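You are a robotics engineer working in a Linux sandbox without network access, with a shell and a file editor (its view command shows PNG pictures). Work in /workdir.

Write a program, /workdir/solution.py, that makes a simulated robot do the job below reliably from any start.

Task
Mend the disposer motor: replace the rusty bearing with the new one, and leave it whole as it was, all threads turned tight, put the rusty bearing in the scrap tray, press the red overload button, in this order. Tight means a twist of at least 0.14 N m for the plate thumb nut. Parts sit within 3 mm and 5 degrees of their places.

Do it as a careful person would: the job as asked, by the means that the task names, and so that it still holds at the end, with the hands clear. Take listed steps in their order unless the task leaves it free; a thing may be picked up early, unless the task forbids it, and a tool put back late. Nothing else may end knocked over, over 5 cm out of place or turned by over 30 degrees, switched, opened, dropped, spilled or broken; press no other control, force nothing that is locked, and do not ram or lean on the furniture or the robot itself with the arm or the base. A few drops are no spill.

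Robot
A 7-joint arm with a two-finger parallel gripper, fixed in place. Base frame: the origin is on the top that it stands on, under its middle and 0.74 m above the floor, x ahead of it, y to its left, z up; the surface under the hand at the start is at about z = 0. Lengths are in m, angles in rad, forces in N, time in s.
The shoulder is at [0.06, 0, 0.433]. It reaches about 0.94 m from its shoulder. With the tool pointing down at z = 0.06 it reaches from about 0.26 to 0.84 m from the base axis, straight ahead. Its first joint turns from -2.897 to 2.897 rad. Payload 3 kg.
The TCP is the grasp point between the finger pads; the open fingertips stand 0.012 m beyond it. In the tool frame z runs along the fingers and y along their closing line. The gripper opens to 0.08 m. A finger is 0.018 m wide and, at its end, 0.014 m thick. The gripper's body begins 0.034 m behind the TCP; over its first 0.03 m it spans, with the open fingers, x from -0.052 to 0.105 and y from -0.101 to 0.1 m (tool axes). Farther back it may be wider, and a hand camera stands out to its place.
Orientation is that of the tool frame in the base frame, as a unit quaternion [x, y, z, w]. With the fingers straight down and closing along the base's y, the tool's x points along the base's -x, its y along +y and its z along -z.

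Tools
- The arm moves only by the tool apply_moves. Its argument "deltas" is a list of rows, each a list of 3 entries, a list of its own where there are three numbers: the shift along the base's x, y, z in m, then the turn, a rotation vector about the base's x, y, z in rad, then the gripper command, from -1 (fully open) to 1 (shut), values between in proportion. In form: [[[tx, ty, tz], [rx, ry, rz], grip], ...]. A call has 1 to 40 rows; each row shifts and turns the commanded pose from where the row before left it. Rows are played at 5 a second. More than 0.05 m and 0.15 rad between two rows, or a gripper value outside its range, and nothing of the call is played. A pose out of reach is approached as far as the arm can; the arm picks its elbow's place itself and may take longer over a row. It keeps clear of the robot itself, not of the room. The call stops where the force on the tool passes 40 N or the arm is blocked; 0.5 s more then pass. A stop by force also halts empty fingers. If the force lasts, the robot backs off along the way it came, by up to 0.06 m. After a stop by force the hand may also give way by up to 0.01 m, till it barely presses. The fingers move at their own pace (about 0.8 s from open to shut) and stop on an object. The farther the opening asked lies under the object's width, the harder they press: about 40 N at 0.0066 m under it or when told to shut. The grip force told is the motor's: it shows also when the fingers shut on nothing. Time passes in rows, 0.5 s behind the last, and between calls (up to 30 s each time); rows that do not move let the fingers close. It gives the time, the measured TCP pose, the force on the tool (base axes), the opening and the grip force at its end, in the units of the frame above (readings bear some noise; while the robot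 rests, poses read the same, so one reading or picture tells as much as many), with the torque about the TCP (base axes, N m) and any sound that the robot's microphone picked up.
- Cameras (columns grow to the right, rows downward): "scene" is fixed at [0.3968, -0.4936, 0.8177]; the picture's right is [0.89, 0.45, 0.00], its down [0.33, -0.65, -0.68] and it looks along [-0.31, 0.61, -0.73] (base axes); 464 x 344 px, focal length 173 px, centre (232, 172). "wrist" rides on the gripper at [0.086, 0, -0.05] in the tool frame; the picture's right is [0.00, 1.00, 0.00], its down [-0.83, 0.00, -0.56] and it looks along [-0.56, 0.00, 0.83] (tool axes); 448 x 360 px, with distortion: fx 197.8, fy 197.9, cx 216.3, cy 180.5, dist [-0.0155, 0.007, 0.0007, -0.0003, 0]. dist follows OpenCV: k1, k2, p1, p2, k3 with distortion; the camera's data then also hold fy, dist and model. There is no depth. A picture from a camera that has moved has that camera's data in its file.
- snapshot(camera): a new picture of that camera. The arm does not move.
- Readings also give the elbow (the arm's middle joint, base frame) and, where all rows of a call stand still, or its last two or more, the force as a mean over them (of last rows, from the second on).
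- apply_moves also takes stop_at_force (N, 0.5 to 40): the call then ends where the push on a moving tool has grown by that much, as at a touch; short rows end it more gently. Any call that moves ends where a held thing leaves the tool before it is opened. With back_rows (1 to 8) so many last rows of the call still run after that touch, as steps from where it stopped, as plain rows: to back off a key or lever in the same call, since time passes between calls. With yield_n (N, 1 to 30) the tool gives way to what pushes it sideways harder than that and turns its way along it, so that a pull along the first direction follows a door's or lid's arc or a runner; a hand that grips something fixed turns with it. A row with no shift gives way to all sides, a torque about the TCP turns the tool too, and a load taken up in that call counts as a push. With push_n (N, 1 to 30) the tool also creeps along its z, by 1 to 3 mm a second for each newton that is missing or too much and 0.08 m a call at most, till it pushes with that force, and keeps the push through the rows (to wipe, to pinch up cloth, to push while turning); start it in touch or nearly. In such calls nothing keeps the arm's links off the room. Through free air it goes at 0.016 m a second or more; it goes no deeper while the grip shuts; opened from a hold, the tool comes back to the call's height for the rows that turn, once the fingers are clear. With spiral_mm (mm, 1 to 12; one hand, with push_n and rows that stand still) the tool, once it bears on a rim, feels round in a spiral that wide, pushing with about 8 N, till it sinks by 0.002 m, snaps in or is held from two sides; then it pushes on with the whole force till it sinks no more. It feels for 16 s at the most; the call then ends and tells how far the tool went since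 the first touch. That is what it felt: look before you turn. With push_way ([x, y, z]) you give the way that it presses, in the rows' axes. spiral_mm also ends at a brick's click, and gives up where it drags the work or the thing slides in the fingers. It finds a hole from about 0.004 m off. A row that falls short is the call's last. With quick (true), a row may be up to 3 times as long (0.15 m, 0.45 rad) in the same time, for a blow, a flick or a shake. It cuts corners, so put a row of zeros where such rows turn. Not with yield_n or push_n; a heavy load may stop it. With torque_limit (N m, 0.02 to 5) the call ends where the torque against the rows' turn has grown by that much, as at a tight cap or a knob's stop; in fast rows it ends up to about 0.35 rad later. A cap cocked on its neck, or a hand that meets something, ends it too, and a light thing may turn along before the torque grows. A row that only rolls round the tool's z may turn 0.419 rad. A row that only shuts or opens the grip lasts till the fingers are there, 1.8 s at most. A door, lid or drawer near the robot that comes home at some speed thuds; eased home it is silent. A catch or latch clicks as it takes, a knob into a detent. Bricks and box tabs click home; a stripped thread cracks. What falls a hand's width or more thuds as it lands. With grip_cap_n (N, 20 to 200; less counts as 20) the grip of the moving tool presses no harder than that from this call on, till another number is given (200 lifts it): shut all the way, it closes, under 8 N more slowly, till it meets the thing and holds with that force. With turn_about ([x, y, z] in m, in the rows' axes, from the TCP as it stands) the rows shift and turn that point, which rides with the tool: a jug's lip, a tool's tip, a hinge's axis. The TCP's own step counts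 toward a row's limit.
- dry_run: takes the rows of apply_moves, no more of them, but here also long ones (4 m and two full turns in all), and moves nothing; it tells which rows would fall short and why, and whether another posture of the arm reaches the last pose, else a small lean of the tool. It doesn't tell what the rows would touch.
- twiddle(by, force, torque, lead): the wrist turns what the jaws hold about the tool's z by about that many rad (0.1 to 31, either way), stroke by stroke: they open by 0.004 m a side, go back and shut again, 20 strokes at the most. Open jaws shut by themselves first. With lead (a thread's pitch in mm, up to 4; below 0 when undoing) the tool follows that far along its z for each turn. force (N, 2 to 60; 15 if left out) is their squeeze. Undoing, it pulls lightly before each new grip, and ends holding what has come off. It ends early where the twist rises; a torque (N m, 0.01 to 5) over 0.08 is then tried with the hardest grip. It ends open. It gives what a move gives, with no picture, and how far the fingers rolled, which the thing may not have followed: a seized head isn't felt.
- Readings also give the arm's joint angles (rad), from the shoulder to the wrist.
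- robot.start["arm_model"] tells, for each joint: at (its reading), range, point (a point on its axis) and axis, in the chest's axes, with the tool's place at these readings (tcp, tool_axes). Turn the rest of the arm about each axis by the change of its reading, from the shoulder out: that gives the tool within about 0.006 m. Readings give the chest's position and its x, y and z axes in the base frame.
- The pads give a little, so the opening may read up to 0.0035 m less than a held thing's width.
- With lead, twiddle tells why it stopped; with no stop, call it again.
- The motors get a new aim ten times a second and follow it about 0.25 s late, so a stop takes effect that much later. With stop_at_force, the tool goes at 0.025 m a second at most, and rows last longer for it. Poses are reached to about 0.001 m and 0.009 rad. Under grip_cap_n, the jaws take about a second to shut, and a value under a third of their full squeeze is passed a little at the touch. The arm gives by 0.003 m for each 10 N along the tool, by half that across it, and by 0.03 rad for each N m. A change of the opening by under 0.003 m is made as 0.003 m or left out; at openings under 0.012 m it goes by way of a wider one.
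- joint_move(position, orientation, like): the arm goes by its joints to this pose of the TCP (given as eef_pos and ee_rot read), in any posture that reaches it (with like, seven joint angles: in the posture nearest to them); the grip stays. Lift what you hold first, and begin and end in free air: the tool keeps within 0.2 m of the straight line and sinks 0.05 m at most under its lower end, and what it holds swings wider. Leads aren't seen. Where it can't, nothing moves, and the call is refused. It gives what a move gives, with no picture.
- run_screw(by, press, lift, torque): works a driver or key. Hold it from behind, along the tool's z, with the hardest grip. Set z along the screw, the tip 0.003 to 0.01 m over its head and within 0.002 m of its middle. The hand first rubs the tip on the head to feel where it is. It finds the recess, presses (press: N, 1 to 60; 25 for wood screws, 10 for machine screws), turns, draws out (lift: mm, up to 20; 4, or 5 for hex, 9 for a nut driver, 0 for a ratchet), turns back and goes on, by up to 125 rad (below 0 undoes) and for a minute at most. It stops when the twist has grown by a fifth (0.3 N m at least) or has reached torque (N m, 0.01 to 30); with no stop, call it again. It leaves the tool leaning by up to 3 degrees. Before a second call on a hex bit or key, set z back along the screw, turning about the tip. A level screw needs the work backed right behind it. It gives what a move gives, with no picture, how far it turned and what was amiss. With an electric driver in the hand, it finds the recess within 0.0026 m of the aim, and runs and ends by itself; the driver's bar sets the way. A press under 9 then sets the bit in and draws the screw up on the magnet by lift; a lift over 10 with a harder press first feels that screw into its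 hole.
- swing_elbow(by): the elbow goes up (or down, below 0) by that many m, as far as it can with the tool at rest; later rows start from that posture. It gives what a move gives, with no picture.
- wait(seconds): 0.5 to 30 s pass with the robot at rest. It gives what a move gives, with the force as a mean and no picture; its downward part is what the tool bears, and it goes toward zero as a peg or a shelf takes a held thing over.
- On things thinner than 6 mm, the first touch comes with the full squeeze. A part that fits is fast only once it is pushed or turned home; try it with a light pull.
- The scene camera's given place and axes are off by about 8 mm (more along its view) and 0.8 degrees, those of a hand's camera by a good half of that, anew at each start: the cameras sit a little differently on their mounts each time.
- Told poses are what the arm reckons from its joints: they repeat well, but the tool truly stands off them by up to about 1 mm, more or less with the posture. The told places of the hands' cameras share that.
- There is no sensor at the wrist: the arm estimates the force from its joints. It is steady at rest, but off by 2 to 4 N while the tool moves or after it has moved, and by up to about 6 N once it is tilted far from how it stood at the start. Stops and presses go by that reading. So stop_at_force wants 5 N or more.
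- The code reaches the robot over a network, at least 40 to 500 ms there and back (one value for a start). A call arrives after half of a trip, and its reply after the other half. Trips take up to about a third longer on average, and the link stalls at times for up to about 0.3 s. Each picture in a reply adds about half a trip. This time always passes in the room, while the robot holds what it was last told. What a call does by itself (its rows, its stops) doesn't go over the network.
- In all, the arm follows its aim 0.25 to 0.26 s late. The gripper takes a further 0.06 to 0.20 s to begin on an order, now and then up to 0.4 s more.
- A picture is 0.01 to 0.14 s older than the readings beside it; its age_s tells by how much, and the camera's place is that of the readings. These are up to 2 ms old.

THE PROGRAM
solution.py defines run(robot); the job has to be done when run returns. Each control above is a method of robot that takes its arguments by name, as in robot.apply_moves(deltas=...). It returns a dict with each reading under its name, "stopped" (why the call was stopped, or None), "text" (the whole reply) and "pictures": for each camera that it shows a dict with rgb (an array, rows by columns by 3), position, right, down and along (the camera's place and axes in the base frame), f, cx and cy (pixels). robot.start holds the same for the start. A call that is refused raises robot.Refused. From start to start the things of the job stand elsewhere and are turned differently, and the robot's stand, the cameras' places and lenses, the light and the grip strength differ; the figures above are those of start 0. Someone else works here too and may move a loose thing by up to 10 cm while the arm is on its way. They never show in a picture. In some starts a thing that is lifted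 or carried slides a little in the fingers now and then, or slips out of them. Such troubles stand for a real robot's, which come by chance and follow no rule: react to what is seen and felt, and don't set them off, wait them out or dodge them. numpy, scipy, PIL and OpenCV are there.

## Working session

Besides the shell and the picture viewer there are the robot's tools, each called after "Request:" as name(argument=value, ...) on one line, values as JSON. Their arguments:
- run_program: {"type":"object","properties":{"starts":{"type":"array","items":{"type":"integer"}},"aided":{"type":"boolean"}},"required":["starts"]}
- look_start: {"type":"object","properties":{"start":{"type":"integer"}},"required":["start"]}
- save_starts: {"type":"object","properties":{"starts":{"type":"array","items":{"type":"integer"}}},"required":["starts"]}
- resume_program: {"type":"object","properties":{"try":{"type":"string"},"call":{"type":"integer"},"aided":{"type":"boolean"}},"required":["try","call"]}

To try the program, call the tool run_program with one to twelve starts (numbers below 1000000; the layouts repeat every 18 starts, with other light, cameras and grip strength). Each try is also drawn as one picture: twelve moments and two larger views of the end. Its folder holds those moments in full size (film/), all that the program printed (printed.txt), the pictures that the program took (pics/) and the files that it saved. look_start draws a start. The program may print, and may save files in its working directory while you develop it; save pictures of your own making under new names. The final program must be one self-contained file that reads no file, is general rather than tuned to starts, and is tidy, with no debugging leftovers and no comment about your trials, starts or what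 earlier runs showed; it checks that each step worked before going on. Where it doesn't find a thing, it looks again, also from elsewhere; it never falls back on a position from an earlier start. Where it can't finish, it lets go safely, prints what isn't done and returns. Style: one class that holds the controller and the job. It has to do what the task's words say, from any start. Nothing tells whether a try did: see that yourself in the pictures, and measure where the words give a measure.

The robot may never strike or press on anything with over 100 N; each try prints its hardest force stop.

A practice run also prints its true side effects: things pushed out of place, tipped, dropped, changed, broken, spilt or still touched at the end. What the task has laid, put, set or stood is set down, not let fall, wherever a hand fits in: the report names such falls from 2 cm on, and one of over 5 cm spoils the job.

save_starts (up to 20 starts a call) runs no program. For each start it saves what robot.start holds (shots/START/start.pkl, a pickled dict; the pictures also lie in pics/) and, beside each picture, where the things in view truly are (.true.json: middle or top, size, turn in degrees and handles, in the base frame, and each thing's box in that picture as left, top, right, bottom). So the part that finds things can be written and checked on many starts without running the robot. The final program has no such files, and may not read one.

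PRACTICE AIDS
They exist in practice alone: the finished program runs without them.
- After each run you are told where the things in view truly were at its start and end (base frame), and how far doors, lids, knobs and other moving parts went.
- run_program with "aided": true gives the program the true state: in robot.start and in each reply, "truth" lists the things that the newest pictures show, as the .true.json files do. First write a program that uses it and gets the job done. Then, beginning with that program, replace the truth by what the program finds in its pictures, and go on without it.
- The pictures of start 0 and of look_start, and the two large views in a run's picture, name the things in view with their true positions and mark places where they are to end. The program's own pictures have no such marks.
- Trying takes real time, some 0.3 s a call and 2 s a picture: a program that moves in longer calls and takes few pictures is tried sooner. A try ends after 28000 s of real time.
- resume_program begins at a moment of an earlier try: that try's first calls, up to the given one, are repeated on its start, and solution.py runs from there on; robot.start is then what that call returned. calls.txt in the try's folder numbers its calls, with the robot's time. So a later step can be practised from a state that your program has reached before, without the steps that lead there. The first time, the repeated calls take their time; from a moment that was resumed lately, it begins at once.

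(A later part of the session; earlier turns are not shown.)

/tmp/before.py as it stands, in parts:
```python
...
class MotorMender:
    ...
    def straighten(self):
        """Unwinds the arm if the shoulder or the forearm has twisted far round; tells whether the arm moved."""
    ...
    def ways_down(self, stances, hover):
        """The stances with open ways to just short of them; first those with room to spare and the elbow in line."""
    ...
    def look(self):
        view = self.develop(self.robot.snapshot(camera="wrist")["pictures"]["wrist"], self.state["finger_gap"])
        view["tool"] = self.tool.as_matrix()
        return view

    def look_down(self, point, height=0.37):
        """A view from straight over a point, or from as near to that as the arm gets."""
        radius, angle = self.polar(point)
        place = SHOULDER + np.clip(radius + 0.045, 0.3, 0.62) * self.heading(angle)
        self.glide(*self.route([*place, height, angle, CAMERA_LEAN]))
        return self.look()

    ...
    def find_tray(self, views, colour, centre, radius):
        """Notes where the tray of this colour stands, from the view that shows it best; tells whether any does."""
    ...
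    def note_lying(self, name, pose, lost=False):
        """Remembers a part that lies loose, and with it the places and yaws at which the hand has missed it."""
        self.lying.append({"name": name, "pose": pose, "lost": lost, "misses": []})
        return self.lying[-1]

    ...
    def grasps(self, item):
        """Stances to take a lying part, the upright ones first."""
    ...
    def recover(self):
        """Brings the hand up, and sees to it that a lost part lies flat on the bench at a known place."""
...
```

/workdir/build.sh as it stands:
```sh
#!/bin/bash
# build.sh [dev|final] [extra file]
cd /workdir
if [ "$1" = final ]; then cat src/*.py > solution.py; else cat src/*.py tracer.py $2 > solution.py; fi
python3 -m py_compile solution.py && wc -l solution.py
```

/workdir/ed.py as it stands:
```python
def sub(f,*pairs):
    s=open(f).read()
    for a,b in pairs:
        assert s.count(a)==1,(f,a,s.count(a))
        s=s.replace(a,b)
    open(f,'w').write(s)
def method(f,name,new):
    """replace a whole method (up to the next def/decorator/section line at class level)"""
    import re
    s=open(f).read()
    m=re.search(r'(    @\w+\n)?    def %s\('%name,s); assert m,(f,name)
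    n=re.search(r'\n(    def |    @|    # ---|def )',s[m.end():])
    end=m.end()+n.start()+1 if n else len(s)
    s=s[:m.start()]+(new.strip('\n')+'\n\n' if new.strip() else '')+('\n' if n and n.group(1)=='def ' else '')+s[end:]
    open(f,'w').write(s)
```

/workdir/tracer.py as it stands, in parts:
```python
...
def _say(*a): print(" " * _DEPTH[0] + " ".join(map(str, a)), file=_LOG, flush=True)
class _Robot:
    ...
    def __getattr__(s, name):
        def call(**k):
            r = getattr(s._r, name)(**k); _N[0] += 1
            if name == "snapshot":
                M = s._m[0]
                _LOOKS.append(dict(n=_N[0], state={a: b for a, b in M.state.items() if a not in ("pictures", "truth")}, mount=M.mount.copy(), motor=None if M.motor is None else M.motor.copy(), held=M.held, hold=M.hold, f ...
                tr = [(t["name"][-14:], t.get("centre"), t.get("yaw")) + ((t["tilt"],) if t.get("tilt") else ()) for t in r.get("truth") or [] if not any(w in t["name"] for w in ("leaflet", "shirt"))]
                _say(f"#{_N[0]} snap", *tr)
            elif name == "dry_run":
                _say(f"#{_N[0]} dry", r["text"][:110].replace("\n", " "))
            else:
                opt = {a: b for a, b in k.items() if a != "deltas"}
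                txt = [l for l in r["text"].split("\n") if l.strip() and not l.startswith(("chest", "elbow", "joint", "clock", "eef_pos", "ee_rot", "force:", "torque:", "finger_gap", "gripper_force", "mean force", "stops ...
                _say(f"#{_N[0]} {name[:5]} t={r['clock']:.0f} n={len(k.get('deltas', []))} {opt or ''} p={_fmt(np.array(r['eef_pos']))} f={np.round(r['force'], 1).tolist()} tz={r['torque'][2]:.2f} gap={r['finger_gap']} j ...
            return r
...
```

View /workdir/v.png

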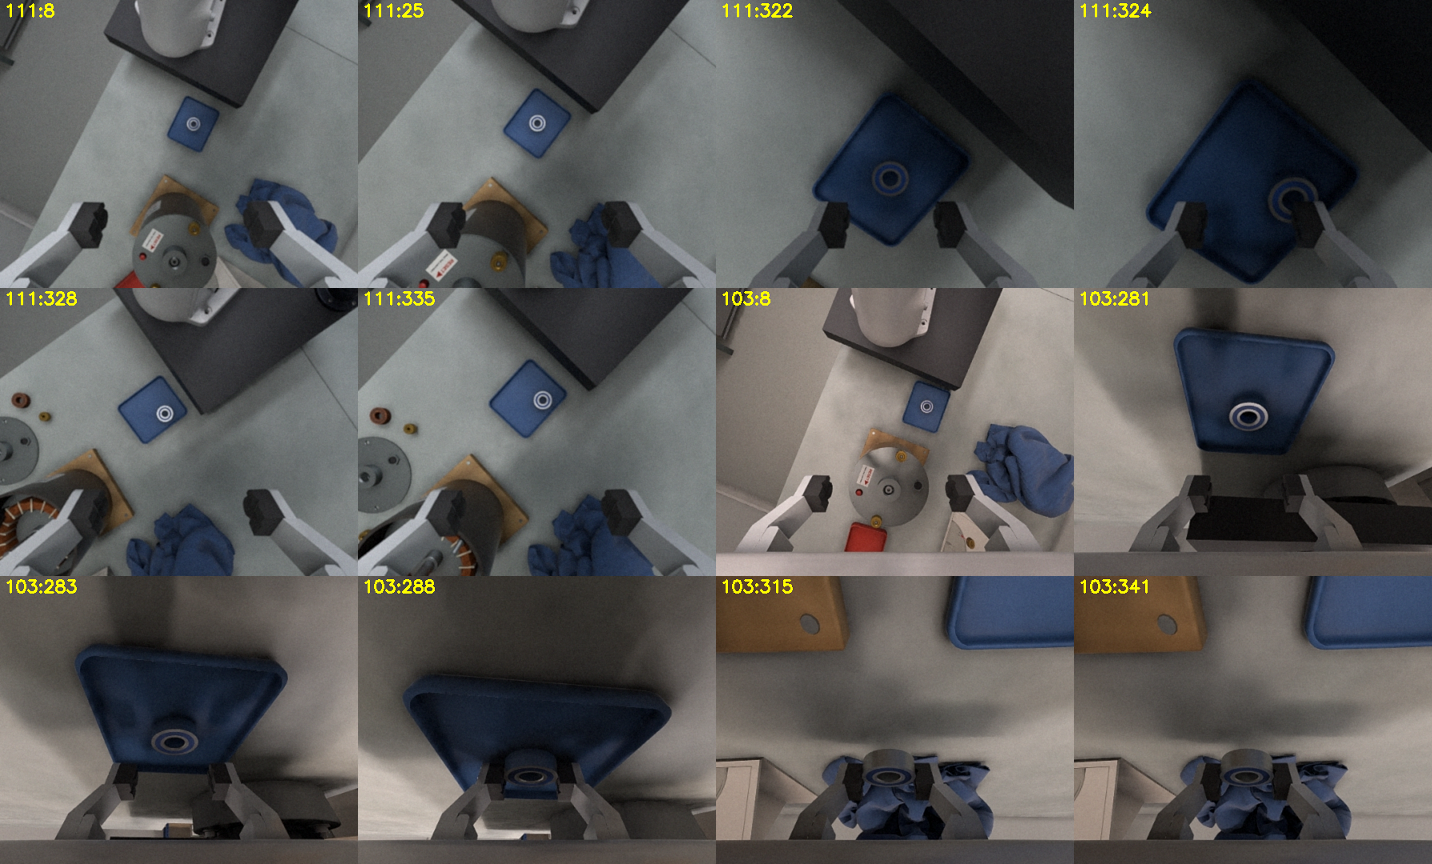

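```bash
cd /workdir && cp -r src src_v41 && cat > e11.py <<'E'


def experiment(M):
    steps = list(M.steps())
    for label, step in steps[:7]:
        for k in range(3):
            try:
                M.recover(); step(); break
            except (RuntimeError, M.robot.Refused) as e:
                print(label, k, repr(e)[:120])
        else:
            return
    print("ok")
E
python3 - <<'E'
from ed import sub
sub('/workdir/tracer.py',("            r = getattr(s._r, name)(**k); _N[0] += 1\n","""            try: r = getattr(s._r, name)(**k)
            except s.Refused as e:
                _say("REFUSED", name, str(e)[:300], {a: np.round(b, 2).tolist() for a, b in k.items() if a != "deltas"}); raise
            _N[0] += 1
"""),('r["text"][:110]','r["text"][:330]'))
E
./build.sh dev e11.py; python3 -c "
import json,numpy as np
T=json.load(open('truth18.json'))
print(type(T), (list(T.items())[0] if isinstance(T,dict) else T[0]))
"
```

```text
1830 solution.py
<class 'dict'> ('0', {'jammed disposer motor': [0.482, 0.182, 0.083, -43.0], 'new bearing': [0.244, 0.137, 0.01, -11.0], 'motor end plate': [0.482, 0.182, 0.16, -43.0], 'plate thumb nut': [0.533, 0.135, 0.16, -43.0], 'jam scrap': [0.708, 0.22, 0.004, 19.0], 'red overload button': [0.469, 0.123, 0.153, None], 'grinding chamber leaflet': [0.615, 0.578, 0.813, 0.0]})
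```

Request:
run_program(starts=[103,111], aided=true)

```text
start 103: the program ran to its end; ended at 474 s after 280 calls; force stops 0; side effects: none; picture: runs/042_start103/film.png
truly, at the start (base frame, m): jammed disposer motor middle [0.407, 0.145, 0.083], turned 2.0 degrees; new bearing middle [0.198, 0.175, 0.01], turned 3.0 degrees; motor end plate middle [0.407, 0.145, 0.16], turned 2.0 degrees; plate thumb nut middle [0.338, 0.143, 0.16], turned 2.0 degrees; plate thumb nut middle [0.476, 0.148, 0.16], turned 2.0 degrees; jam scrap top [0.65, 0.169, 0.004], turned 8.0 degrees; red overload button middle [0.438, 0.095, 0.153], slid to -0.0 (shut 0.0, open 0.004); grinding chamber leaflet middle [0.465, 0.579, 0.813], turned 0.0 degrees
truly, at the end (base frame, m): jammed disposer motor middle [0.407, 0.146, 0.083], turned 2.0 degrees; new bearing middle [0.407, 0.146, 0.132], turned -64.0 degrees; bronze collar middle [0.527, -0.087, 0.006], turned -80.0 degrees; motor end plate middle [0.591, 0.009, 0.01], turned 52.0 degrees; plate thumb nut middle [0.477, -0.055, 0.006], turned -118.0 degrees; plate thumb nut middle [0.408, -0.071, 0.006], turned -110.0 degrees; rusty bearing middle [0.679, 0.082, 0.006], turned -51.0 degrees; jam scrap top [0.65, 0.169, 0.004], turned 8.0 degrees; red overload button middle [0.439, 0.095, 0.153], slid to -0.0 (shut 0.0, open 0.004); spare bearing tray middle [0.198, 0.175, 0.006], turned 3.0 degrees; scrap tray middle [0.65, 0.169, 0.011], turned 8.0 degrees; blue work t-shirt middle [0.252, 0.477, 0.04], its own corners (two of the hem, then the upper outer ends) [[0.242, 0.36, 0.002], [0.233, 0.488, 0.002], [0.356, 0.376, 0.002], [0.181, 0.404, 0.001]], the middle of its top edge [0.276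, 0.61, 0.005], 13% lying open; disposer motor leaflet middle [0.632, 0.489, 0.133], turned 7.0 degrees
truly, parts that move: red overload button slides from 0 (shut) to 4 (open) mm: -0 at the start, -0 to -0 on the way, -0 at the end
ok

start 111: the program ran to its end; ended at 576 s after 312 calls; force stops 0; side effects: none; picture: runs/042_start111/film.png
truly, at the start (base frame, m): jammed disposer motor middle [0.48, 0.222, 0.083], turned -4.0 degrees; new bearing middle [0.219, 0.144, 0.01], turned 2.0 degrees; motor end plate middle [0.48, 0.222, 0.16], turned -4.0 degrees; plate thumb nut middle [0.549, 0.217, 0.16], turned -4.0 degrees; jam scrap top [0.713, 0.228, 0.004], turned -20.0 degrees; red overload button middle [0.507, 0.168, 0.153], slid to -0.0 (shut 0.0, open 0.004)
truly, at the end (base frame, m): jammed disposer motor middle [0.48, 0.221, 0.083], turned -4.0 degrees; new bearing middle [0.48, 0.221, 0.132], turned 82.0 degrees; bronze collar middle [0.688, 0.038, 0.006], turned -68.0 degrees; motor end plate middle [0.56, 0.022, 0.01], turned 52.0 degrees; plate thumb nut middle [0.656, 0.102, 0.006], turned -89.0 degrees; plate thumb nut middle [0.431, 0.013, 0.006], turned -137.0 degrees; rusty bearing middle [0.457, -0.05, 0.006], turned -80.0 degrees; jam scrap top [0.713, 0.228, 0.004], turned -20.0 degrees; red overload button middle [0.507, 0.167, 0.153], slid to -0.0 (shut 0.0, open 0.004); scrap tray middle [0.713, 0.228, 0.011], turned -20.0 degrees; blue work t-shirt middle [0.352, 0.477, 0.04], its own corners (two of the hem, then the upper outer ends) [[0.342, 0.36, 0.002], [0.333, 0.488, 0.002], [0.456, 0.376, 0.002], [0.281, 0.404, 0.001]], the middle of its top edge [0.376, 0.61, 0.005], 13% lying open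; spare bearing tray middle [0.219, 0.144, 0.006], turned 2.0 degrees; disposer motor leaflet middle [0.735, 0.458, 0.133], turned -6.0 degrees
truly, parts that move: red overload button slides from 0 (shut) to 4 (open) mm: -0 at the start, -0 to -0 on the way, -0 at the end
ok
```

```bash
cd /workdir && for s in 103 111; do echo == $s; awk '/> put_on bearing/{p=1} p' runs/042_start$s/log.txt | grep -v "^ *fit\|sightings" | sed -e 's/snap.*/snap/' | cut -c1-260 | head -48; done; sed -n 250,296p runs/041_start103/calls.txt | tr '\n' ';'
```

```text
== 103
> put_on bearing new bearing
 > take_up {name:new bearing,pose:[0.1972 0.1763 0.0040 0.0000 0.0000 0.0000],lost:False,misses:()}
  #230 apply t=409 n=3  p=[0.6787 0.0813 0.2149] f=[0.5,-1.6,1.6] tz=0.06 gap=0.0492 j=[-0.6,0.7,0.8,1.9,-0.6,0.8,-0.7]
  #231 dry every row is in reach
  #232 apply t=413 n=17  p=[0.2533 0.2477 0.2147] f=[1.3,0.6,1.2] tz=0.15 gap=0.0492 j=[-1.0,0.7,1.6,2.8,-0.8,0.8,-1.9]
  #233 dry every row is in reach
  #234 apply t=415 n=6  p=[0.1973 0.1750 0.0848] f=[-0.6,1.5,2.2] tz=0.28 gap=0.0492 j=[0.2,0.5,0.2,2.9,-1.1,0.0,-1.8]
  < go_down [0.1973 0.1763 0.0197 3.3000 -0.2500]
  #235 snap
  > close_on {name:new bearing,pose:[0.1987 0.1756 0.0040 0.0000 0.0000 0.0000],lost:False,misses:()} view235 3.3 -0.25
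   #236 apply t=416 n=2  p=[0.1985 0.1745 0.0450] f=[-0.5,-0.1,1.6] tz=0.22 gap=0.0492 j=[0.6,0.7,-0.1,2.8,-1.4,-0.1,-1.5]
   #237 snap
   #238 apply t=418 n=2  p=[0.1977 0.1745 0.0392] f=[0.0,-0.2,0.7] tz=0.14 gap=0.0492 j=[0.7,0.7,-0.2,2.7,-1.4,-0.2,-1.4]
   #239 apply t=420 n=8 {'stop_at_force': 8} p=[0.1974 0.1743 0.0191] f=[0.6,1.3,2.6] tz=0.18 gap=0.0492 j=[0.8,0.8,-0.3,2.7,-1.2,-0.3,-1.5]
   #240 apply t=421 n=2  p=[0.1980 0.1757 0.0191] f=[-0.7,-0.5,1.9] tz=-0.04 gap=0.0492 j=[0.8,0.8,-0.3,2.7,-1.2,-0.3,-1.5]
   #241 apply t=422 n=4  p=[0.1981 0.1757 0.0191] f=[-0.6,-0.4,1.9] tz=0.02 gap=0.034 j=[0.8,0.8,-0.3,2.7,-1.2,-0.3,-1.5]
   #242 snap
   < check_hold True [ 2.9 -0.1 15.1] [-0.246  0.002]
  #243 apply t=426 n=13  p=[0.2534 0.2478 0.2153] f=[-1.2,-0.7,-0.4] tz=0.07 gap=0.034 j=[-1.1,0.4,1.8,2.9,-0.4,0.6,-2.2]
 > set_down
  #244 dry every row is in reach
  #245 apply t=432 n=26  p=[0.7181 0.0187 0.2148] f=[-1.3,-0.7,0.9] tz=0.22 gap=0.034 j=[-0.5,0.6,0.5,1.9,-0.2,0.5,-0.8]
  #246 dry every row is in reach
  #247 apply t=435 n=9  p=[0.7183 0.0181 0.0554] f=[0.9,-0.8,1.7] tz=-0.06 gap=0.034 j=[-0.4,1.0,0.4,1.8,-0.2,0.3,-0.8]
  < go_down [0.7185 0.0174 0.0153 0.9000 -0.2483]
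  #248 snap
  < check_hold True [ 2.2 -0.  15. ] [-0.245  0.002]
  #249 apply t=436 n=2  p=[0.7183 0.0175 0.0350] f=[0.4,0.3,2.4] tz=0.19 gap=0.034 j=[-0.3,1.0,0.3,1.7,-0.2,0.3,-0.8]
  #250 apply t=438 n=11 {'stop_at_force': 7} p=[0.7189 0.0175 0.0150] f=[1.1,0.0,1.7] tz=0.23 gap=0.034 j=[-0.3,1.1,0.3,1.7,-0.3,0.3,-0.9] stopped in row 10: the force on the tool changed by as much as was asked; the commanded pose now lies on the row's line, 
  #251 apply t=440 n=3  p=[0.7182 0.0178 0.0148] f=[0.0,0.3,1.6] tz=0.16 gap=0.0488 j=[-0.3,1.1,0.3,1.7,-0.3,0.3,-0.8]
  #252 apply t=442 n=9  p=[0.7173 0.0176 0.2148] f=[-1.4,-0.5,-1.9] tz=0.24 gap=0.0488 j=[-0.5,0.6,0.5,1.9,-0.2,0.5,-0.9]
 > take_up {name:new bearing,pose:[0.7198 0.0187 0.0000 -2.3936 0.0000 0.0000],lost:False,misses:()}
  #253 apply t=443 n=3  p=[0.7173 0.0176 0.2147] f=[-1.4,-0.4,-1.9] tz=0.22 gap=0.0488 j=[-0.5,0.6,0.5,1.9,-0.2,0.5,-0.9]
  #254 dry every row is in reach
  #255 apply t=444 n=3  p=[0.7191 0.0185 0.2155] f=[0.9,-0.3,1.1] tz=0.22 gap=0.0488 j=[-0.3,0.6,0.4,1.8,-0.3,0.8,-0.7]
  #256 dry every row is in reach
  #257 apply t=446 n=6  p=[0.7183 0.0189 0.0782] f=[-0.3,0.2,1.6] tz=0.13 gap=0.0488 j=[-0.2,0.9,0.3,1.7,-0.4,0.6,-0.6]
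  < go_down [0.7198 0.0187 0.0138 0.9000 0.0000]
  #258 snap
  > close_on {name:new bearing,pose:[0.7195 0.0182 0.0000 0.0000 0.0000 0.0000],lost:False,misses:()} view258 0.9 0
   #259 apply t=447 n=3  p=[0.7187 0.0184 0.0394] f=[-0.6,-1.4,-0.1] tz=0.08 gap=0.0488 j=[-0.2,1.0,0.2,1.6,-0.4,0.5,-0.6]
   #260 snap
   #261 apply t=448 n=2  p=[0.7186 0.0180 0.0343] f=[-0.3,0.6,1.2] tz=0.30 gap=0.0488 j=[-0.2,1.0,0.2,1.6,-0.4,0.5,-0.6]
   #262 apply t=451 n=8 {'stop_at_force': 8} p=[0.7183 0.0191 0.0141] f=[2.6,0.4,4.1] tz=0.33 gap=0.0488 j=[-0.2,1.1,0.2,1.6,-0.4,0.5,-0.6]
   #263 apply t=452 n=2  p=[0.7191 0.0173 0.0133] f=[-0.5,1.2,1.6] tz=0.15 gap=0.0488 j=[-0.2,1.1,0.2,1.6,-0.4,0.5,-0.6]
   #264 apply t=453 n=2  p=[0.7196 0.0183 0.0145] f=[-0.3,0.7,0.8] tz=0.10 gap=0.0488 j=[-0.2,1.1,0.2,1.6,-0.4,0.5,-0.6]
   #265 apply t=454 n=4  p=[0.7196 0.0184 0.0144] f=[-0.4,0.6,0.9] tz=0.11 gap=0.034 j=[-0.2,1.1,0.2,1.6,-0.4,0.5,-0.6]
   #266 snap
== 111
> put_on bearing new bearing
 > take_up {name:new bearing,pose:[0.2164 0.1417 0.0040 0.0000 0.0000 0.0000],lost:False,misses:()}
  #258 apply t=497 n=3  p=[0.4558 -0.0511 0.2151] f=[0.0,2.2,1.4] tz=0.02 gap=0.0491 j=[-0.9,0.0,0.7,2.7,-0.1,0.4,-0.8]
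  #259 dry every row is in reach
  #260 apply t=501 n=14  p=[0.2925 0.2117 0.2150] f=[0.2,2.1,1.9] tz=0.14 gap=0.0491 j=[-0.4,-0.1,1.1,2.7,0.1,0.8,0.0]
  #261 swing t=502 n=0 {'by': 0.2} p=[0.2926 0.2117 0.2150] f=[0.2,2.1,1.9] tz=0.13 gap=0.0491 j=[-0.4,-0.1,1.1,2.7,0.1,0.8,0.0] out of reach, approached as far as the arm can: row 1
  #262 apply t=504 n=7  p=[0.5033 0.2326 0.2906] f=[0.2,1.8,1.1] tz=0.06 gap=0.0491 j=[-0.5,0.1,1.0,2.4,-0.2,0.7,0.0]
  #263 joint t=507 n=0 {'position': [np.float64(0.5026149665004757),np.float64(0.23257685058875227),0.29],'orientation': [-0.2955202066613397,0.955336489125606,1.80953937585587e-17,5.849748867581718e-17],'like': [np.float64(0.48380823183550675),0.1,0,2.3,0,0.8
  #264 apply t=509 n=7  p=[0.2931 0.2108 0.2146] f=[-0.9,1.6,3.1] tz=0.11 gap=0.0491 j=[0.6,-0.0,0.2,2.7,0.1,0.8,0.1]
  #265 dry every row is in reach
  #266 apply t=512 n=8  p=[0.2161 0.1417 0.0855] f=[0.2,0.1,1.8] tz=-0.08 gap=0.0491 j=[0.2,0.4,0.3,2.9,-0.5,0.3,0.5]
  < go_down [0.2166 0.1419 0.0204 0.6000 0.4000]
  #267 snap
  > close_on {name:new bearing,pose:[0.2192 0.1430 0.0040 0.0000 0.0000 0.0000],lost:False,misses:()} view267 0.6 0.4
   #268 apply t=514 n=3  p=[0.2197 0.1425 0.0450] f=[-1.7,1.6,3.2] tz=-0.03 gap=0.0491 j=[0.3,0.6,0.1,2.8,-0.7,0.2,0.6]
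   #269 snap
   #270 apply t=515 n=2  p=[0.2197 0.1426 0.0398] f=[-1.0,2.3,4.0] tz=0.16 gap=0.0491 j=[0.4,0.6,0.1,2.8,-0.7,0.2,0.6]
   #271 apply t=518 n=8 {'stop_at_force': 8} p=[0.2193 0.1423 0.0196] f=[0.2,1.4,3.4] tz=-0.08 gap=0.0491 j=[0.4,0.7,0.1,2.8,-0.7,0.1,0.6]
   #272 apply t=519 n=2  p=[0.2192 0.1433 0.0195] f=[-0.3,1.1,3.4] tz=-0.11 gap=0.0491 j=[0.4,0.7,0.1,2.8,-0.7,0.1,0.6]
   #273 apply t=520 n=2  p=[0.2202 0.1432 0.0204] f=[-0.5,1.7,2.5] tz=-0.06 gap=0.0491 j=[0.4,0.7,0.1,2.8,-0.7,0.1,0.6]
   #274 apply t=521 n=2  p=[0.2192 0.1432 0.0204] f=[0.2,1.7,1.5] tz=-0.15 gap=0.0491 j=[0.4,0.7,0.1,2.8,-0.7,0.1,0.6]
   #275 apply t=523 n=4  p=[0.2192 0.1432 0.0203] f=[0.3,1.7,1.6] tz=-0.15 gap=0.034 j=[0.4,0.7,0.1,2.8,-0.7,0.1,0.6]
   #276 snap
   < check_hold True [-6.6 -0.2 15.3] [ 0.39  -0.001]
  #277 apply t=527 n=16  p=[0.2936 0.2107 0.2152] f=[-0.2,1.4,3.6] tz=0.17 gap=0.034 j=[-0.2,-0.0,0.9,2.7,0.1,0.8,0.0]
 > set_down
  #278 dry every row is in reach
  #279 apply t=532 n=18  p=[0.7044 0.1329 0.2146] f=[-2.0,1.4,3.0] tz=0.12 gap=0.034 j=[-0.1,0.8,0.5,1.5,-0.7,1.3,-0.5]
  #280 dry every row is in reach
  #281 apply t=534 n=9  p=[0.7049 0.1330 0.0566] f=[-0.2,2.6,3.2] tz=0.01 gap=0.034 j=[-0.0,1.1,0.4,1.3,-0.8,1.2,-0.4]
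  < go_down [0.7043 0.1329 0.0167 1.1000 0.4010]
  #282 snap
  < check_hold True [-6.4 -0.4 15.2] [ 0.391 -0.001]
  #283 apply t=536 n=2  p=[0.7046 0.1331 0.0364] f=[-1.9,1.7,0.9] tz=0.04 gap=0.034 j=[-0.0,1.2,0.4,1.3,-0.8,1.1,-0.4]
  #284 apply t=538 n=11 {'stop_at_force': 7} p=[0.7047 0.1334 0.0163] f=[-0.8,2.5,2.8] tz=-0.05 gap=0.034 j=[-0.0,1.2,0.4,1.2,-0.8,1.1,-0.4] stopped in row 10: the force on the tool changed by as much as was asked; the commanded pose now lies on the row's line
  #285 apply t=540 n=3  p=[0.7047 0.1333 0.0163] f=[-0.8,2.1,2.3] tz=-0.02 gap=0.049 j=[-0.0,1.2,0.4,1.2,-0.8,1.1,-0.4]
  #286 apply t=542 n=9  p=[0.7041 0.1330 0.2150] f=[-0.1,0.8,1.6] tz=0.10 gap=0.049 j=[-0.1,0.8,0.5,1.5,-0.7,1.3,-0.5]
 > take_up {name:new bearing,pose:[0.7049 0.1331 0.0000 0.4983 0.0000 0.0000],lost:False,misses:()}
  #287 apply t=544 n=3  p=[0.7041 0.1330 0.2148] f=[-0.1,0.8,1.6] tz=0.09 gap=0.049 j=[-0.1,0.8,0.5,1.5,-0.7,1.3,-0.5]
  #288 dry every row is in reach
  #289 apply t=546 n=4  p=[0.7045 0.1333 0.2153] f=[0.2,-0.1,2.8] tz=-0.07 gap=0.049 j=[-0.4,0.7,0.6,1.8,-0.6,0.8,-0.6]
  #290 dry every row is in reach
  #291 apply t=548 n=6  p=[0.7048 0.1328 0.0790] f=[1.7,-1.3,2.5] tz=0.09 gap=0.049 j=[-0.3,1.0,0.5,1.7,-0.7,0.7,-0.5]
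  < go_down [0.7049 0.1331 0.0138 1.1000 0.0000]
  #292 snap
  > close_on {name:new bearing,pose:[0.7053 0.1334 0.0000 0.0000 0.0000 0.0000],lost:False,misses:()} view292 1.1 0
   #293 apply t=549 n=3  p=[0.7050 0.1330 0.0385] f=[-0.9,0.3,2.2] tz=0.05 gap=0.049 j=[-0.2,1.1,0.5,1.6,-0.7,0.6,-0.5]
   #294 snap
250 435.2 s apply_moves;251 436.0 s apply_moves;252 436.2 s dry_run;253 436.3 s dry_run;254 436.4 s dry_run;255 436.4 s dry_run;256 436.5 s dry_run;257 436.6 s dry_run;258 436.6 s dry_run;259 436.7 s dry_run;260 436.7 s dry_run;261 436.8 s dry_run;262 436.9 s dry_run;263 441.0 s apply_moves;264 441.9 s swing_elbow;265 443.5 s apply_moves;266 444.3 s apply_moves;267 445.9 s apply_moves;268 445.9 s dry_run;269 448.3 s apply_moves;270 448.4 s snapshot;271 449.4 s apply_moves;272 452.1 s apply_moves;273 453.0 s swing_elbow;274 454.5 s apply_moves;275 455.3 s apply_moves;276 455.5 s dry_run;277 455.6 s dry_run;278 455.6 s dry_run;279 455.7 s dry_run;280 455.8 s dry_run;281 455.8 s dry_run;282 455.9 s dry_run;283 455.9 s dry_run;284 456.0 s dry_run;285 456.1 s dry_run;286 456.1 s dry_run;287 457.7 s apply_moves;288 458.6 s swing_elbow;289 460.2 s apply_moves;290 461.0 s apply_moves;291 462.8 s apply_moves;292 462.9 s dry_run;293 465.2 s apply_moves;294 465.3 s snapshot;295 466.3 s apply_moves;296 469.0 s apply_moves;
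```

```bash
cd /workdir && sed -n 232,251p runs/041_start103/calls.txt | tr '\n' ';'; cat > e12.py <<'E'


def experiment(M):
    s = M.state
    _say("start", s["eef_pos"], s["joint angles"], s["elbow"], M.aim, s["text"])
    M.motor = np.array([0.407, 0.146, 0, 0.035, 0, 0]); M.calibrated = True; M.gap = 0
    for k in range(2):
        print(M.straighten(), np.round(M.state["joint angles"], 2), M.aim)
E
./build.sh dev e12.py
```

```text
232 411.9 s apply_moves;233 414.5 s apply_moves;234 415.6 s apply_moves;235 415.9 s dry_run;236 420.2 s apply_moves;237 420.3 s dry_run;238 422.8 s apply_moves;239 422.9 s snapshot;240 424.0 s apply_moves;241 424.1 s snapshot;242 425.1 s apply_moves;243 427.2 s apply_moves;244 428.2 s apply_moves;245 429.7 s apply_moves;246 429.8 s snapshot;247 430.9 s apply_moves;248 433.6 s apply_moves;249 434.5 s swing_elbow;250 435.2 s apply_moves;251 436.0 s apply_moves;1825 solution.py
```

Request:
resume_program(try="041_start103", call=251, aided=true)

```text
start 103: the program ran to its end; ended at 441 s after 8 calls; force stops 0; side effects: jam bearing is still touched; picture: runs/043_start103/film.png
truly, at the start (base frame, m): jammed disposer motor middle [0.407, 0.145, 0.083], turned 2.0 degrees; new bearing middle [0.198, 0.175, 0.01], turned 3.0 degrees; motor end plate middle [0.407, 0.145, 0.16], turned 2.0 degrees; plate thumb nut middle [0.338, 0.143, 0.16], turned 2.0 degrees; plate thumb nut middle [0.476, 0.148, 0.16], turned 2.0 degrees; jam scrap top [0.65, 0.169, 0.004], turned 8.0 degrees; red overload button middle [0.438, 0.095, 0.153], slid to -0.0 (shut 0.0, open 0.004); grinding chamber leaflet middle [0.465, 0.579, 0.813], turned 0.0 degrees
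truly, at the end (base frame, m): jammed disposer motor middle [0.407, 0.146, 0.083], turned 2.0 degrees; new bearing middle [0.207, 0.173, 0.208], turned 3.0 degrees; bronze collar middle [0.679, 0.081, 0.006], turned -58.0 degrees; motor end plate middle [0.591, 0.009, 0.01], turned 51.0 degrees; plate thumb nut middle [0.478, -0.054, 0.006], turned -110.0 degrees; plate thumb nut middle [0.408, -0.062, 0.006], turned -109.0 degrees; rusty bearing middle [0.719, 0.017, 0.006], turned -69.0 degrees; jam scrap top [0.65, 0.169, 0.004], turned 8.0 degrees; spare bearing tray middle [0.198, 0.175, 0.006], turned 3.0 degrees; blue work t-shirt middle [0.252, 0.477, 0.04], its own corners (two of the hem, then the upper outer ends) [[0.242, 0.36, 0.002], [0.233, 0.488, 0.002], [0.356, 0.376, 0.002], [0.181, 0.404, 0.001]], the middle of its top edge [0.276, 0.61, 0.005], 13% lying open
truly, parts that move: red overload button slides from 0 (shut) to 4 (open) mm: -0 at the start, -0 to -0 on the way, -0 at the end
True [ 0.82  0.17 -0.15  2.62 -2.86 -0.57  0.27] [ 0.2015      0.1732      0.2176      3.29189125 -0.23667701]
True [ 0.82  0.16 -0.15  2.62 -2.87 -0.57  0.27] [ 0.2068      0.1726      0.2183      3.29345443 -0.22225523]
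```

```bash
cd /workdir && cut -c1-600 runs/043_start103/log.txt; python3 - <<'E'
import json,numpy as np
T=json.load(open('truth18.json'))
for k,v in T.items():
    b=v.get('new bearing'); m=v['jammed disposer motor']
    if b: print(k,b,'r=%.3f'%np.hypot(b[0]-.06,b[1]),'r0=%.3f'%np.hypot(b[0],b[1]),m,'d=%.3f'%np.hypot(b[0]-m[0],b[1]-m[1]))
E
python3 -c "
import pickle
s=pickle.load(open('/workdir/shots/0/start.pkl','rb')); print(s.keys()); print(s['arm_model'])"
```

```text
start [0.1972, 0.1732, 0.2152] [0.822, 0.176, -0.141, 2.628, -2.852, -0.571, 0.267] [0.1612, 0.0909, 0.7299] [ 0.1972      0.1732      0.2152      3.29212823 -0.24894853] clock: 436.0
eef_pos: [0.1972, 0.1732, 0.2152]
ee_rot: [0.989, 0.075, -0.124, 0.006]
force: [0.1, 0.0, -0.5]
torque: [-0.25, -0.08, -0.02]
finger_gap: 0.034
gripper_force: 34.9
joint angles: [0.822, 0.176, -0.141, 2.628, -2.852, -0.571, 0.267]
elbow: [0.1612, 0.0909, 0.7299]
out of reach, approached as far as the arm can: row 1 (row 1: joint 5, 6 at its end (1 is at the shoulder); short by 0.018 m and 0.0 rad)
joints allow a turn about the tool's z of: [1.745, -3.84]
chest position: [-0.0001, 0.0, 0.4331]
chest axes: [[1.0, 0.0, 0.0], [0.0, 1.0, 0.0], [0.0, 0.0, 1.0]]
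hardest press of base, trunk or arm so far: 35 N
stops so far: 1
#1 swing t=437 n=0 {'by': 0.2} p=[0.1972 0.1731 0.2152] f=[0.0,0.1,-0.4] tz=-0.03 gap=0.034 j=[0.8,0.2,-0.1,2.6,-2.9,-0.6,0.3] out of reach, approached as far as the arm can: row 1 hardest press of base, trunk or arm so far: 35 N
#2 apply t=438 n=10  p=[0.2026 0.1730 0.2154] f=[-0.1,0.1,-0.3] tz=0.13 gap=0.034 j=[0.8,0.2,-0.1,2.6,-2.9,-0.6,0.3] out of reach, approached as far as the arm can: row 1 (row 1: joint 5, 6 at its end (1 is at the shoulder); short by 0.032 m and 0.017 rad) hardest press of base, trunk or arm so far: 35 N
#3 apply t=438 n=3  p=[0.2015 0.1732 0.2176] f=[0.4,2.1,-0.4] tz=0.18 gap=0.034 j=[0.8,0.2,-0.1,2.6,-2.9,-0.6,0.3] out of reach, approached as far as the arm can: row 1 (row 1: joint 5, 6 at its end (1 is at the shoulder); short by 0.036 m and 0.0 rad) hardest press of base, trunk or arm so far: 35 N
REFUSED joint_move it found no way there; nothing moved {'position': [0.52, 0.19, 0.29], 'orientation': [-1.0, -0.08, 0.0, -0.0], 'like': [0.4, 0.1, 0.0, 2.3, 0.0, 0.8, -2.89]}
#4 swing t=439 n=0 {'by': 0.2} p=[0.2016 0.1733 0.2175] f=[0.4,2.0,-0.5] tz=0.19 gap=0.034 j=[0.8,0.2,-0.1,2.6,-2.9,-0.6,0.3] out of reach, approached as far as the arm can: row 1 hardest press of base, trunk or arm so far: 35 N
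#5 apply t=440 n=10  p=[0.2070 0.1726 0.2176] f=[0.4,1.8,1.4] tz=0.21 gap=0.034 j=[0.8,0.2,-0.2,2.6,-2.9,-0.6,0.3] out of reach, approached as far as the arm can: row 1 (row 1: joint 5, 6 at its end (1 is at the shoulder); short by 0.031 m and 0.017 rad) hardest press of base, trunk or arm so far: 35 N
#6 apply t=441 n=3  p=[0.2068 0.1726 0.2183] f=[-0.1,1.7,0.8] tz=0.14 gap=0.034 j=[0.8,0.2,-0.2,2.6,-2.9,-0.6,0.3] out of reach, approached as far as the arm can: row 1 (row 1: joint 5, 6 at its end (1 is at the shoulder); short by 0.035 m and 0.017 rad) hardest press of base, trunk or arm so far: 35 N
REFUSED joint_move it found no way there; nothing moved {'position': [0.52, 0.19, 0.29], 'orientation': [-1.0, -0.08, 0.0, -0.0], 'like': [0.4, 0.1, 0.0, 2.3, 0.0, 0.8, -2.89]}
mount [0.0000 0.0000 0.0000 0.0000 0.0000 0.0000]
0 [0.244, 0.137, 0.01, -11.0] r=0.229 r0=0.280 [0.482, 0.182, 0.083, -43.0] d=0.242
1 [0.256, 0.088, 0.01, 1.0] r=0.215 r0=0.271 [0.46, 0.064, 0.083, -6.0] d=0.205
2 [0.057, 0.248, 0.01, 36.0] r=0.248 r0=0.254 [0.272, 0.494, 0.083, 55.0] d=0.327
3 [0.219, 0.144, 0.01, 2.0] r=0.215 r0=0.262 [0.48, 0.222, 0.083, -4.0] d=0.272
4 [-0.057, 0.262, 0.01, 17.0] r=0.287 r0=0.268 [0.183, 0.42, 0.083, 59.0] d=0.287
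5 [0.061, 0.25, 0.01, 56.0] r=0.250 r0=0.257 [0.251, 0.47, 0.083, 54.0] d=0.291
6 [0.044, 0.246, 0.01, 24.0] r=0.247 r0=0.250 [0.174, 0.466, 0.083, -14.0] d=0.256
7 [0.284, 0.132, 0.01, -34.0] r=0.260 r0=0.313 [0.505, 0.115, 0.083, -5.0] d=0.222
8 [0.239, 0.109, 0.01, -17.0] r=0.210 r0=0.263 [0.523, 0.099, 0.083, -55.0] d=0.284
9 [0.3, 0.056, 0.01, -16.0] r=0.246 r0=0.305 [0.411, -0.142, 0.083, -64.0] d=0.227
10 [0.204, 0.156, 0.01, -4.0] r=0.212 r0=0.257 [0.399, 0.15, 0.083, -6.0] d=0.195
11 [-0.009, 0.279, 0.01, 51.0] r=0.287 r0=0.279 [0.276, 0.47, 0.083, 65.0] d=0.343
12 [0.204, 0.082, 0.01, -17.0] r=0.166 r0=0.220 [0.493, 0.15, 0.083, -37.0] d=0.297
13 [0.198, 0.175, 0.01, 3.0] r=0.223 r0=0.264 [0.407, 0.145, 0.083, 2.0] d=0.211
14 [0.191, 0.181, 0.01, 28.0] r=0.223 r0=0.263 [0.516, 0.197, 0.083, 19.0] d=0.325
15 [0.299, 0.119, 0.01, 27.0] r=0.267 r0=0.322 [0.563, 0.109, 0.083, 44.0] d=0.264
16 [-0.028, 0.307, 0.01, 62.0] r=0.319 r0=0.308 [0.173, 0.391, 0.083, 48.0] d=0.218
17 [0.297, 0.208, 0.01, 5.0] r=0.315 r0=0.363 [0.52, 0.153, 0.083, -31.0] d=0.230
dict_keys(['stopped', 'text', 'clock', 'eef_pos', 'ee_rot', 'force', 'torque', 'finger_gap', 'gripper_force', 'joint angles', 'elbow', 'chest position', 'chest axes', 'pictures', 'arm_model'])
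{'at': [0.69743, -0.34715, 0.04259, 2.28533, 0.01536, 1.20428, 0.73409], 'range': [[-2.86234, 2.86234], [-1.72788, 1.72788], [-2.86234, 2.86234], [0.10472, 3.03687], [-2.86234, 2.86234], [-0.57596, 3.12414], [-3.64774, 2.07694]], 'point': [[0.06, 0.0, 0.0], [0.06, 0.0, 0.0], [-0.0224, -0.0691, 0.2972], [0.0347, -0.0166, 0.3252], [0.3225, 0.2436, 0.2643], [0.3225, 0.2436, 0.2643], [0.3879, 0.3024, 0.1572]], 'axis': [[0.0, 0.0, 1.0], [-0.6423, 0.7665, 0.0], [-0.2608, -0.2186, 0.9403], [-0.6723, 0.7401, -0.0145], [0.6943, 0.6237, -0.3593], [-0.6683, 0.7439, -0.0001], [-0.0007, -0.0008, -1.0]], 'slides': [False, False, False, False, False, False, False], 'tcp': [0.3878, 0.3023, 0.0572], 'tool_axes': [[-1.0, 0.0022, 0.0007], [0.0022, 1.0, -0.0008], [-0.0007, -0.0008, -1.0]]}
```

```bash
cd /workdir && cat > e12.py <<'E'


def experiment(M):
    s = M.state
    _say("start", s["eef_pos"], s["joint angles"], s["elbow"], M.aim, s["text"])
    M.motor = np.array([0.48, 0.2215, 0, -0.07, 0, 0]); M.calibrated = True
    M.fitted = {}
    views = [M.look()]
    M.find_tray(views, "blue", np.array([0.219, 0.144]), 0.15)
    _say("trays", M.trays.keys())
    item = M.note_lying("new bearing", np.array([0.2, 0.168, 0.0, 0, 0, 0]))
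    _say("grasps", *[np.round(g, 3) for g in M.grasps(item)])
    for st, way in M.ways_down(M.grasps(item), 0.065):
        _say("WAY", st, way)
    views = [M.look_down(np.array([0.219, 0.144]), 0.25)]
    M.find_tray(views, "blue", np.array([0.219, 0.144]), 0.15)
    _say("trays", M.trays.keys())
    _say("grasps", *[np.round(g, 3) for g in M.grasps(item)])
    for st, way in M.ways_down(M.grasps(item), 0.065):
        _say("WAY", st, way)
E
./build.sh dev e12.py
```

```text
1837 solution.py
```

Request:
resume_program(try="041_start111", call=298, aided=true)

```text
start 111: the program ran to its end; ended at 579 s after 73 calls; force stops 0; side effects: none; picture: runs/044_start111/film.png
truly, at the start (base frame, m): jammed disposer motor middle [0.48, 0.222, 0.083], turned -4.0 degrees; new bearing middle [0.219, 0.144, 0.01], turned 2.0 degrees; motor end plate middle [0.48, 0.222, 0.16], turned -4.0 degrees; plate thumb nut middle [0.549, 0.217, 0.16], turned -4.0 degrees; jam scrap top [0.713, 0.228, 0.004], turned -20.0 degrees; red overload button middle [0.507, 0.168, 0.153], slid to -0.0 (shut 0.0, open 0.004)
truly, at the end (base frame, m): jammed disposer motor middle [0.48, 0.221, 0.083], turned -4.0 degrees; new bearing middle [0.2, 0.168, 0.01], turned 1.0 degrees; bronze collar middle [0.69, 0.038, 0.006], turned -68.0 degrees; motor end plate middle [0.56, 0.021, 0.01], turned 52.0 degrees; plate thumb nut middle [0.657, 0.101, 0.006], turned -90.0 degrees; plate thumb nut middle [0.431, 0.013, 0.006], turned 71.0 degrees; rusty bearing middle [0.456, -0.05, 0.006], turned -80.0 degrees; jam scrap top [0.713, 0.228, 0.004], turned -20.0 degrees; spare bearing tray middle [0.219, 0.144, 0.006], turned 2.0 degrees; blue work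 t-shirt middle [0.352, 0.477, 0.04], its own corners (two of the hem, then the upper outer ends) [[0.342, 0.36, 0.002], [0.333, 0.488, 0.002], [0.456, 0.376, 0.002], [0.281, 0.404, 0.001]], the middle of its top edge [0.376, 0.61, 0.005], 13% lying open
truly, parts that move: red overload button slides from 0 (shut) to 4 (open) mm: -0 at the start, -0 to -0 on the way, -0 at the end
```

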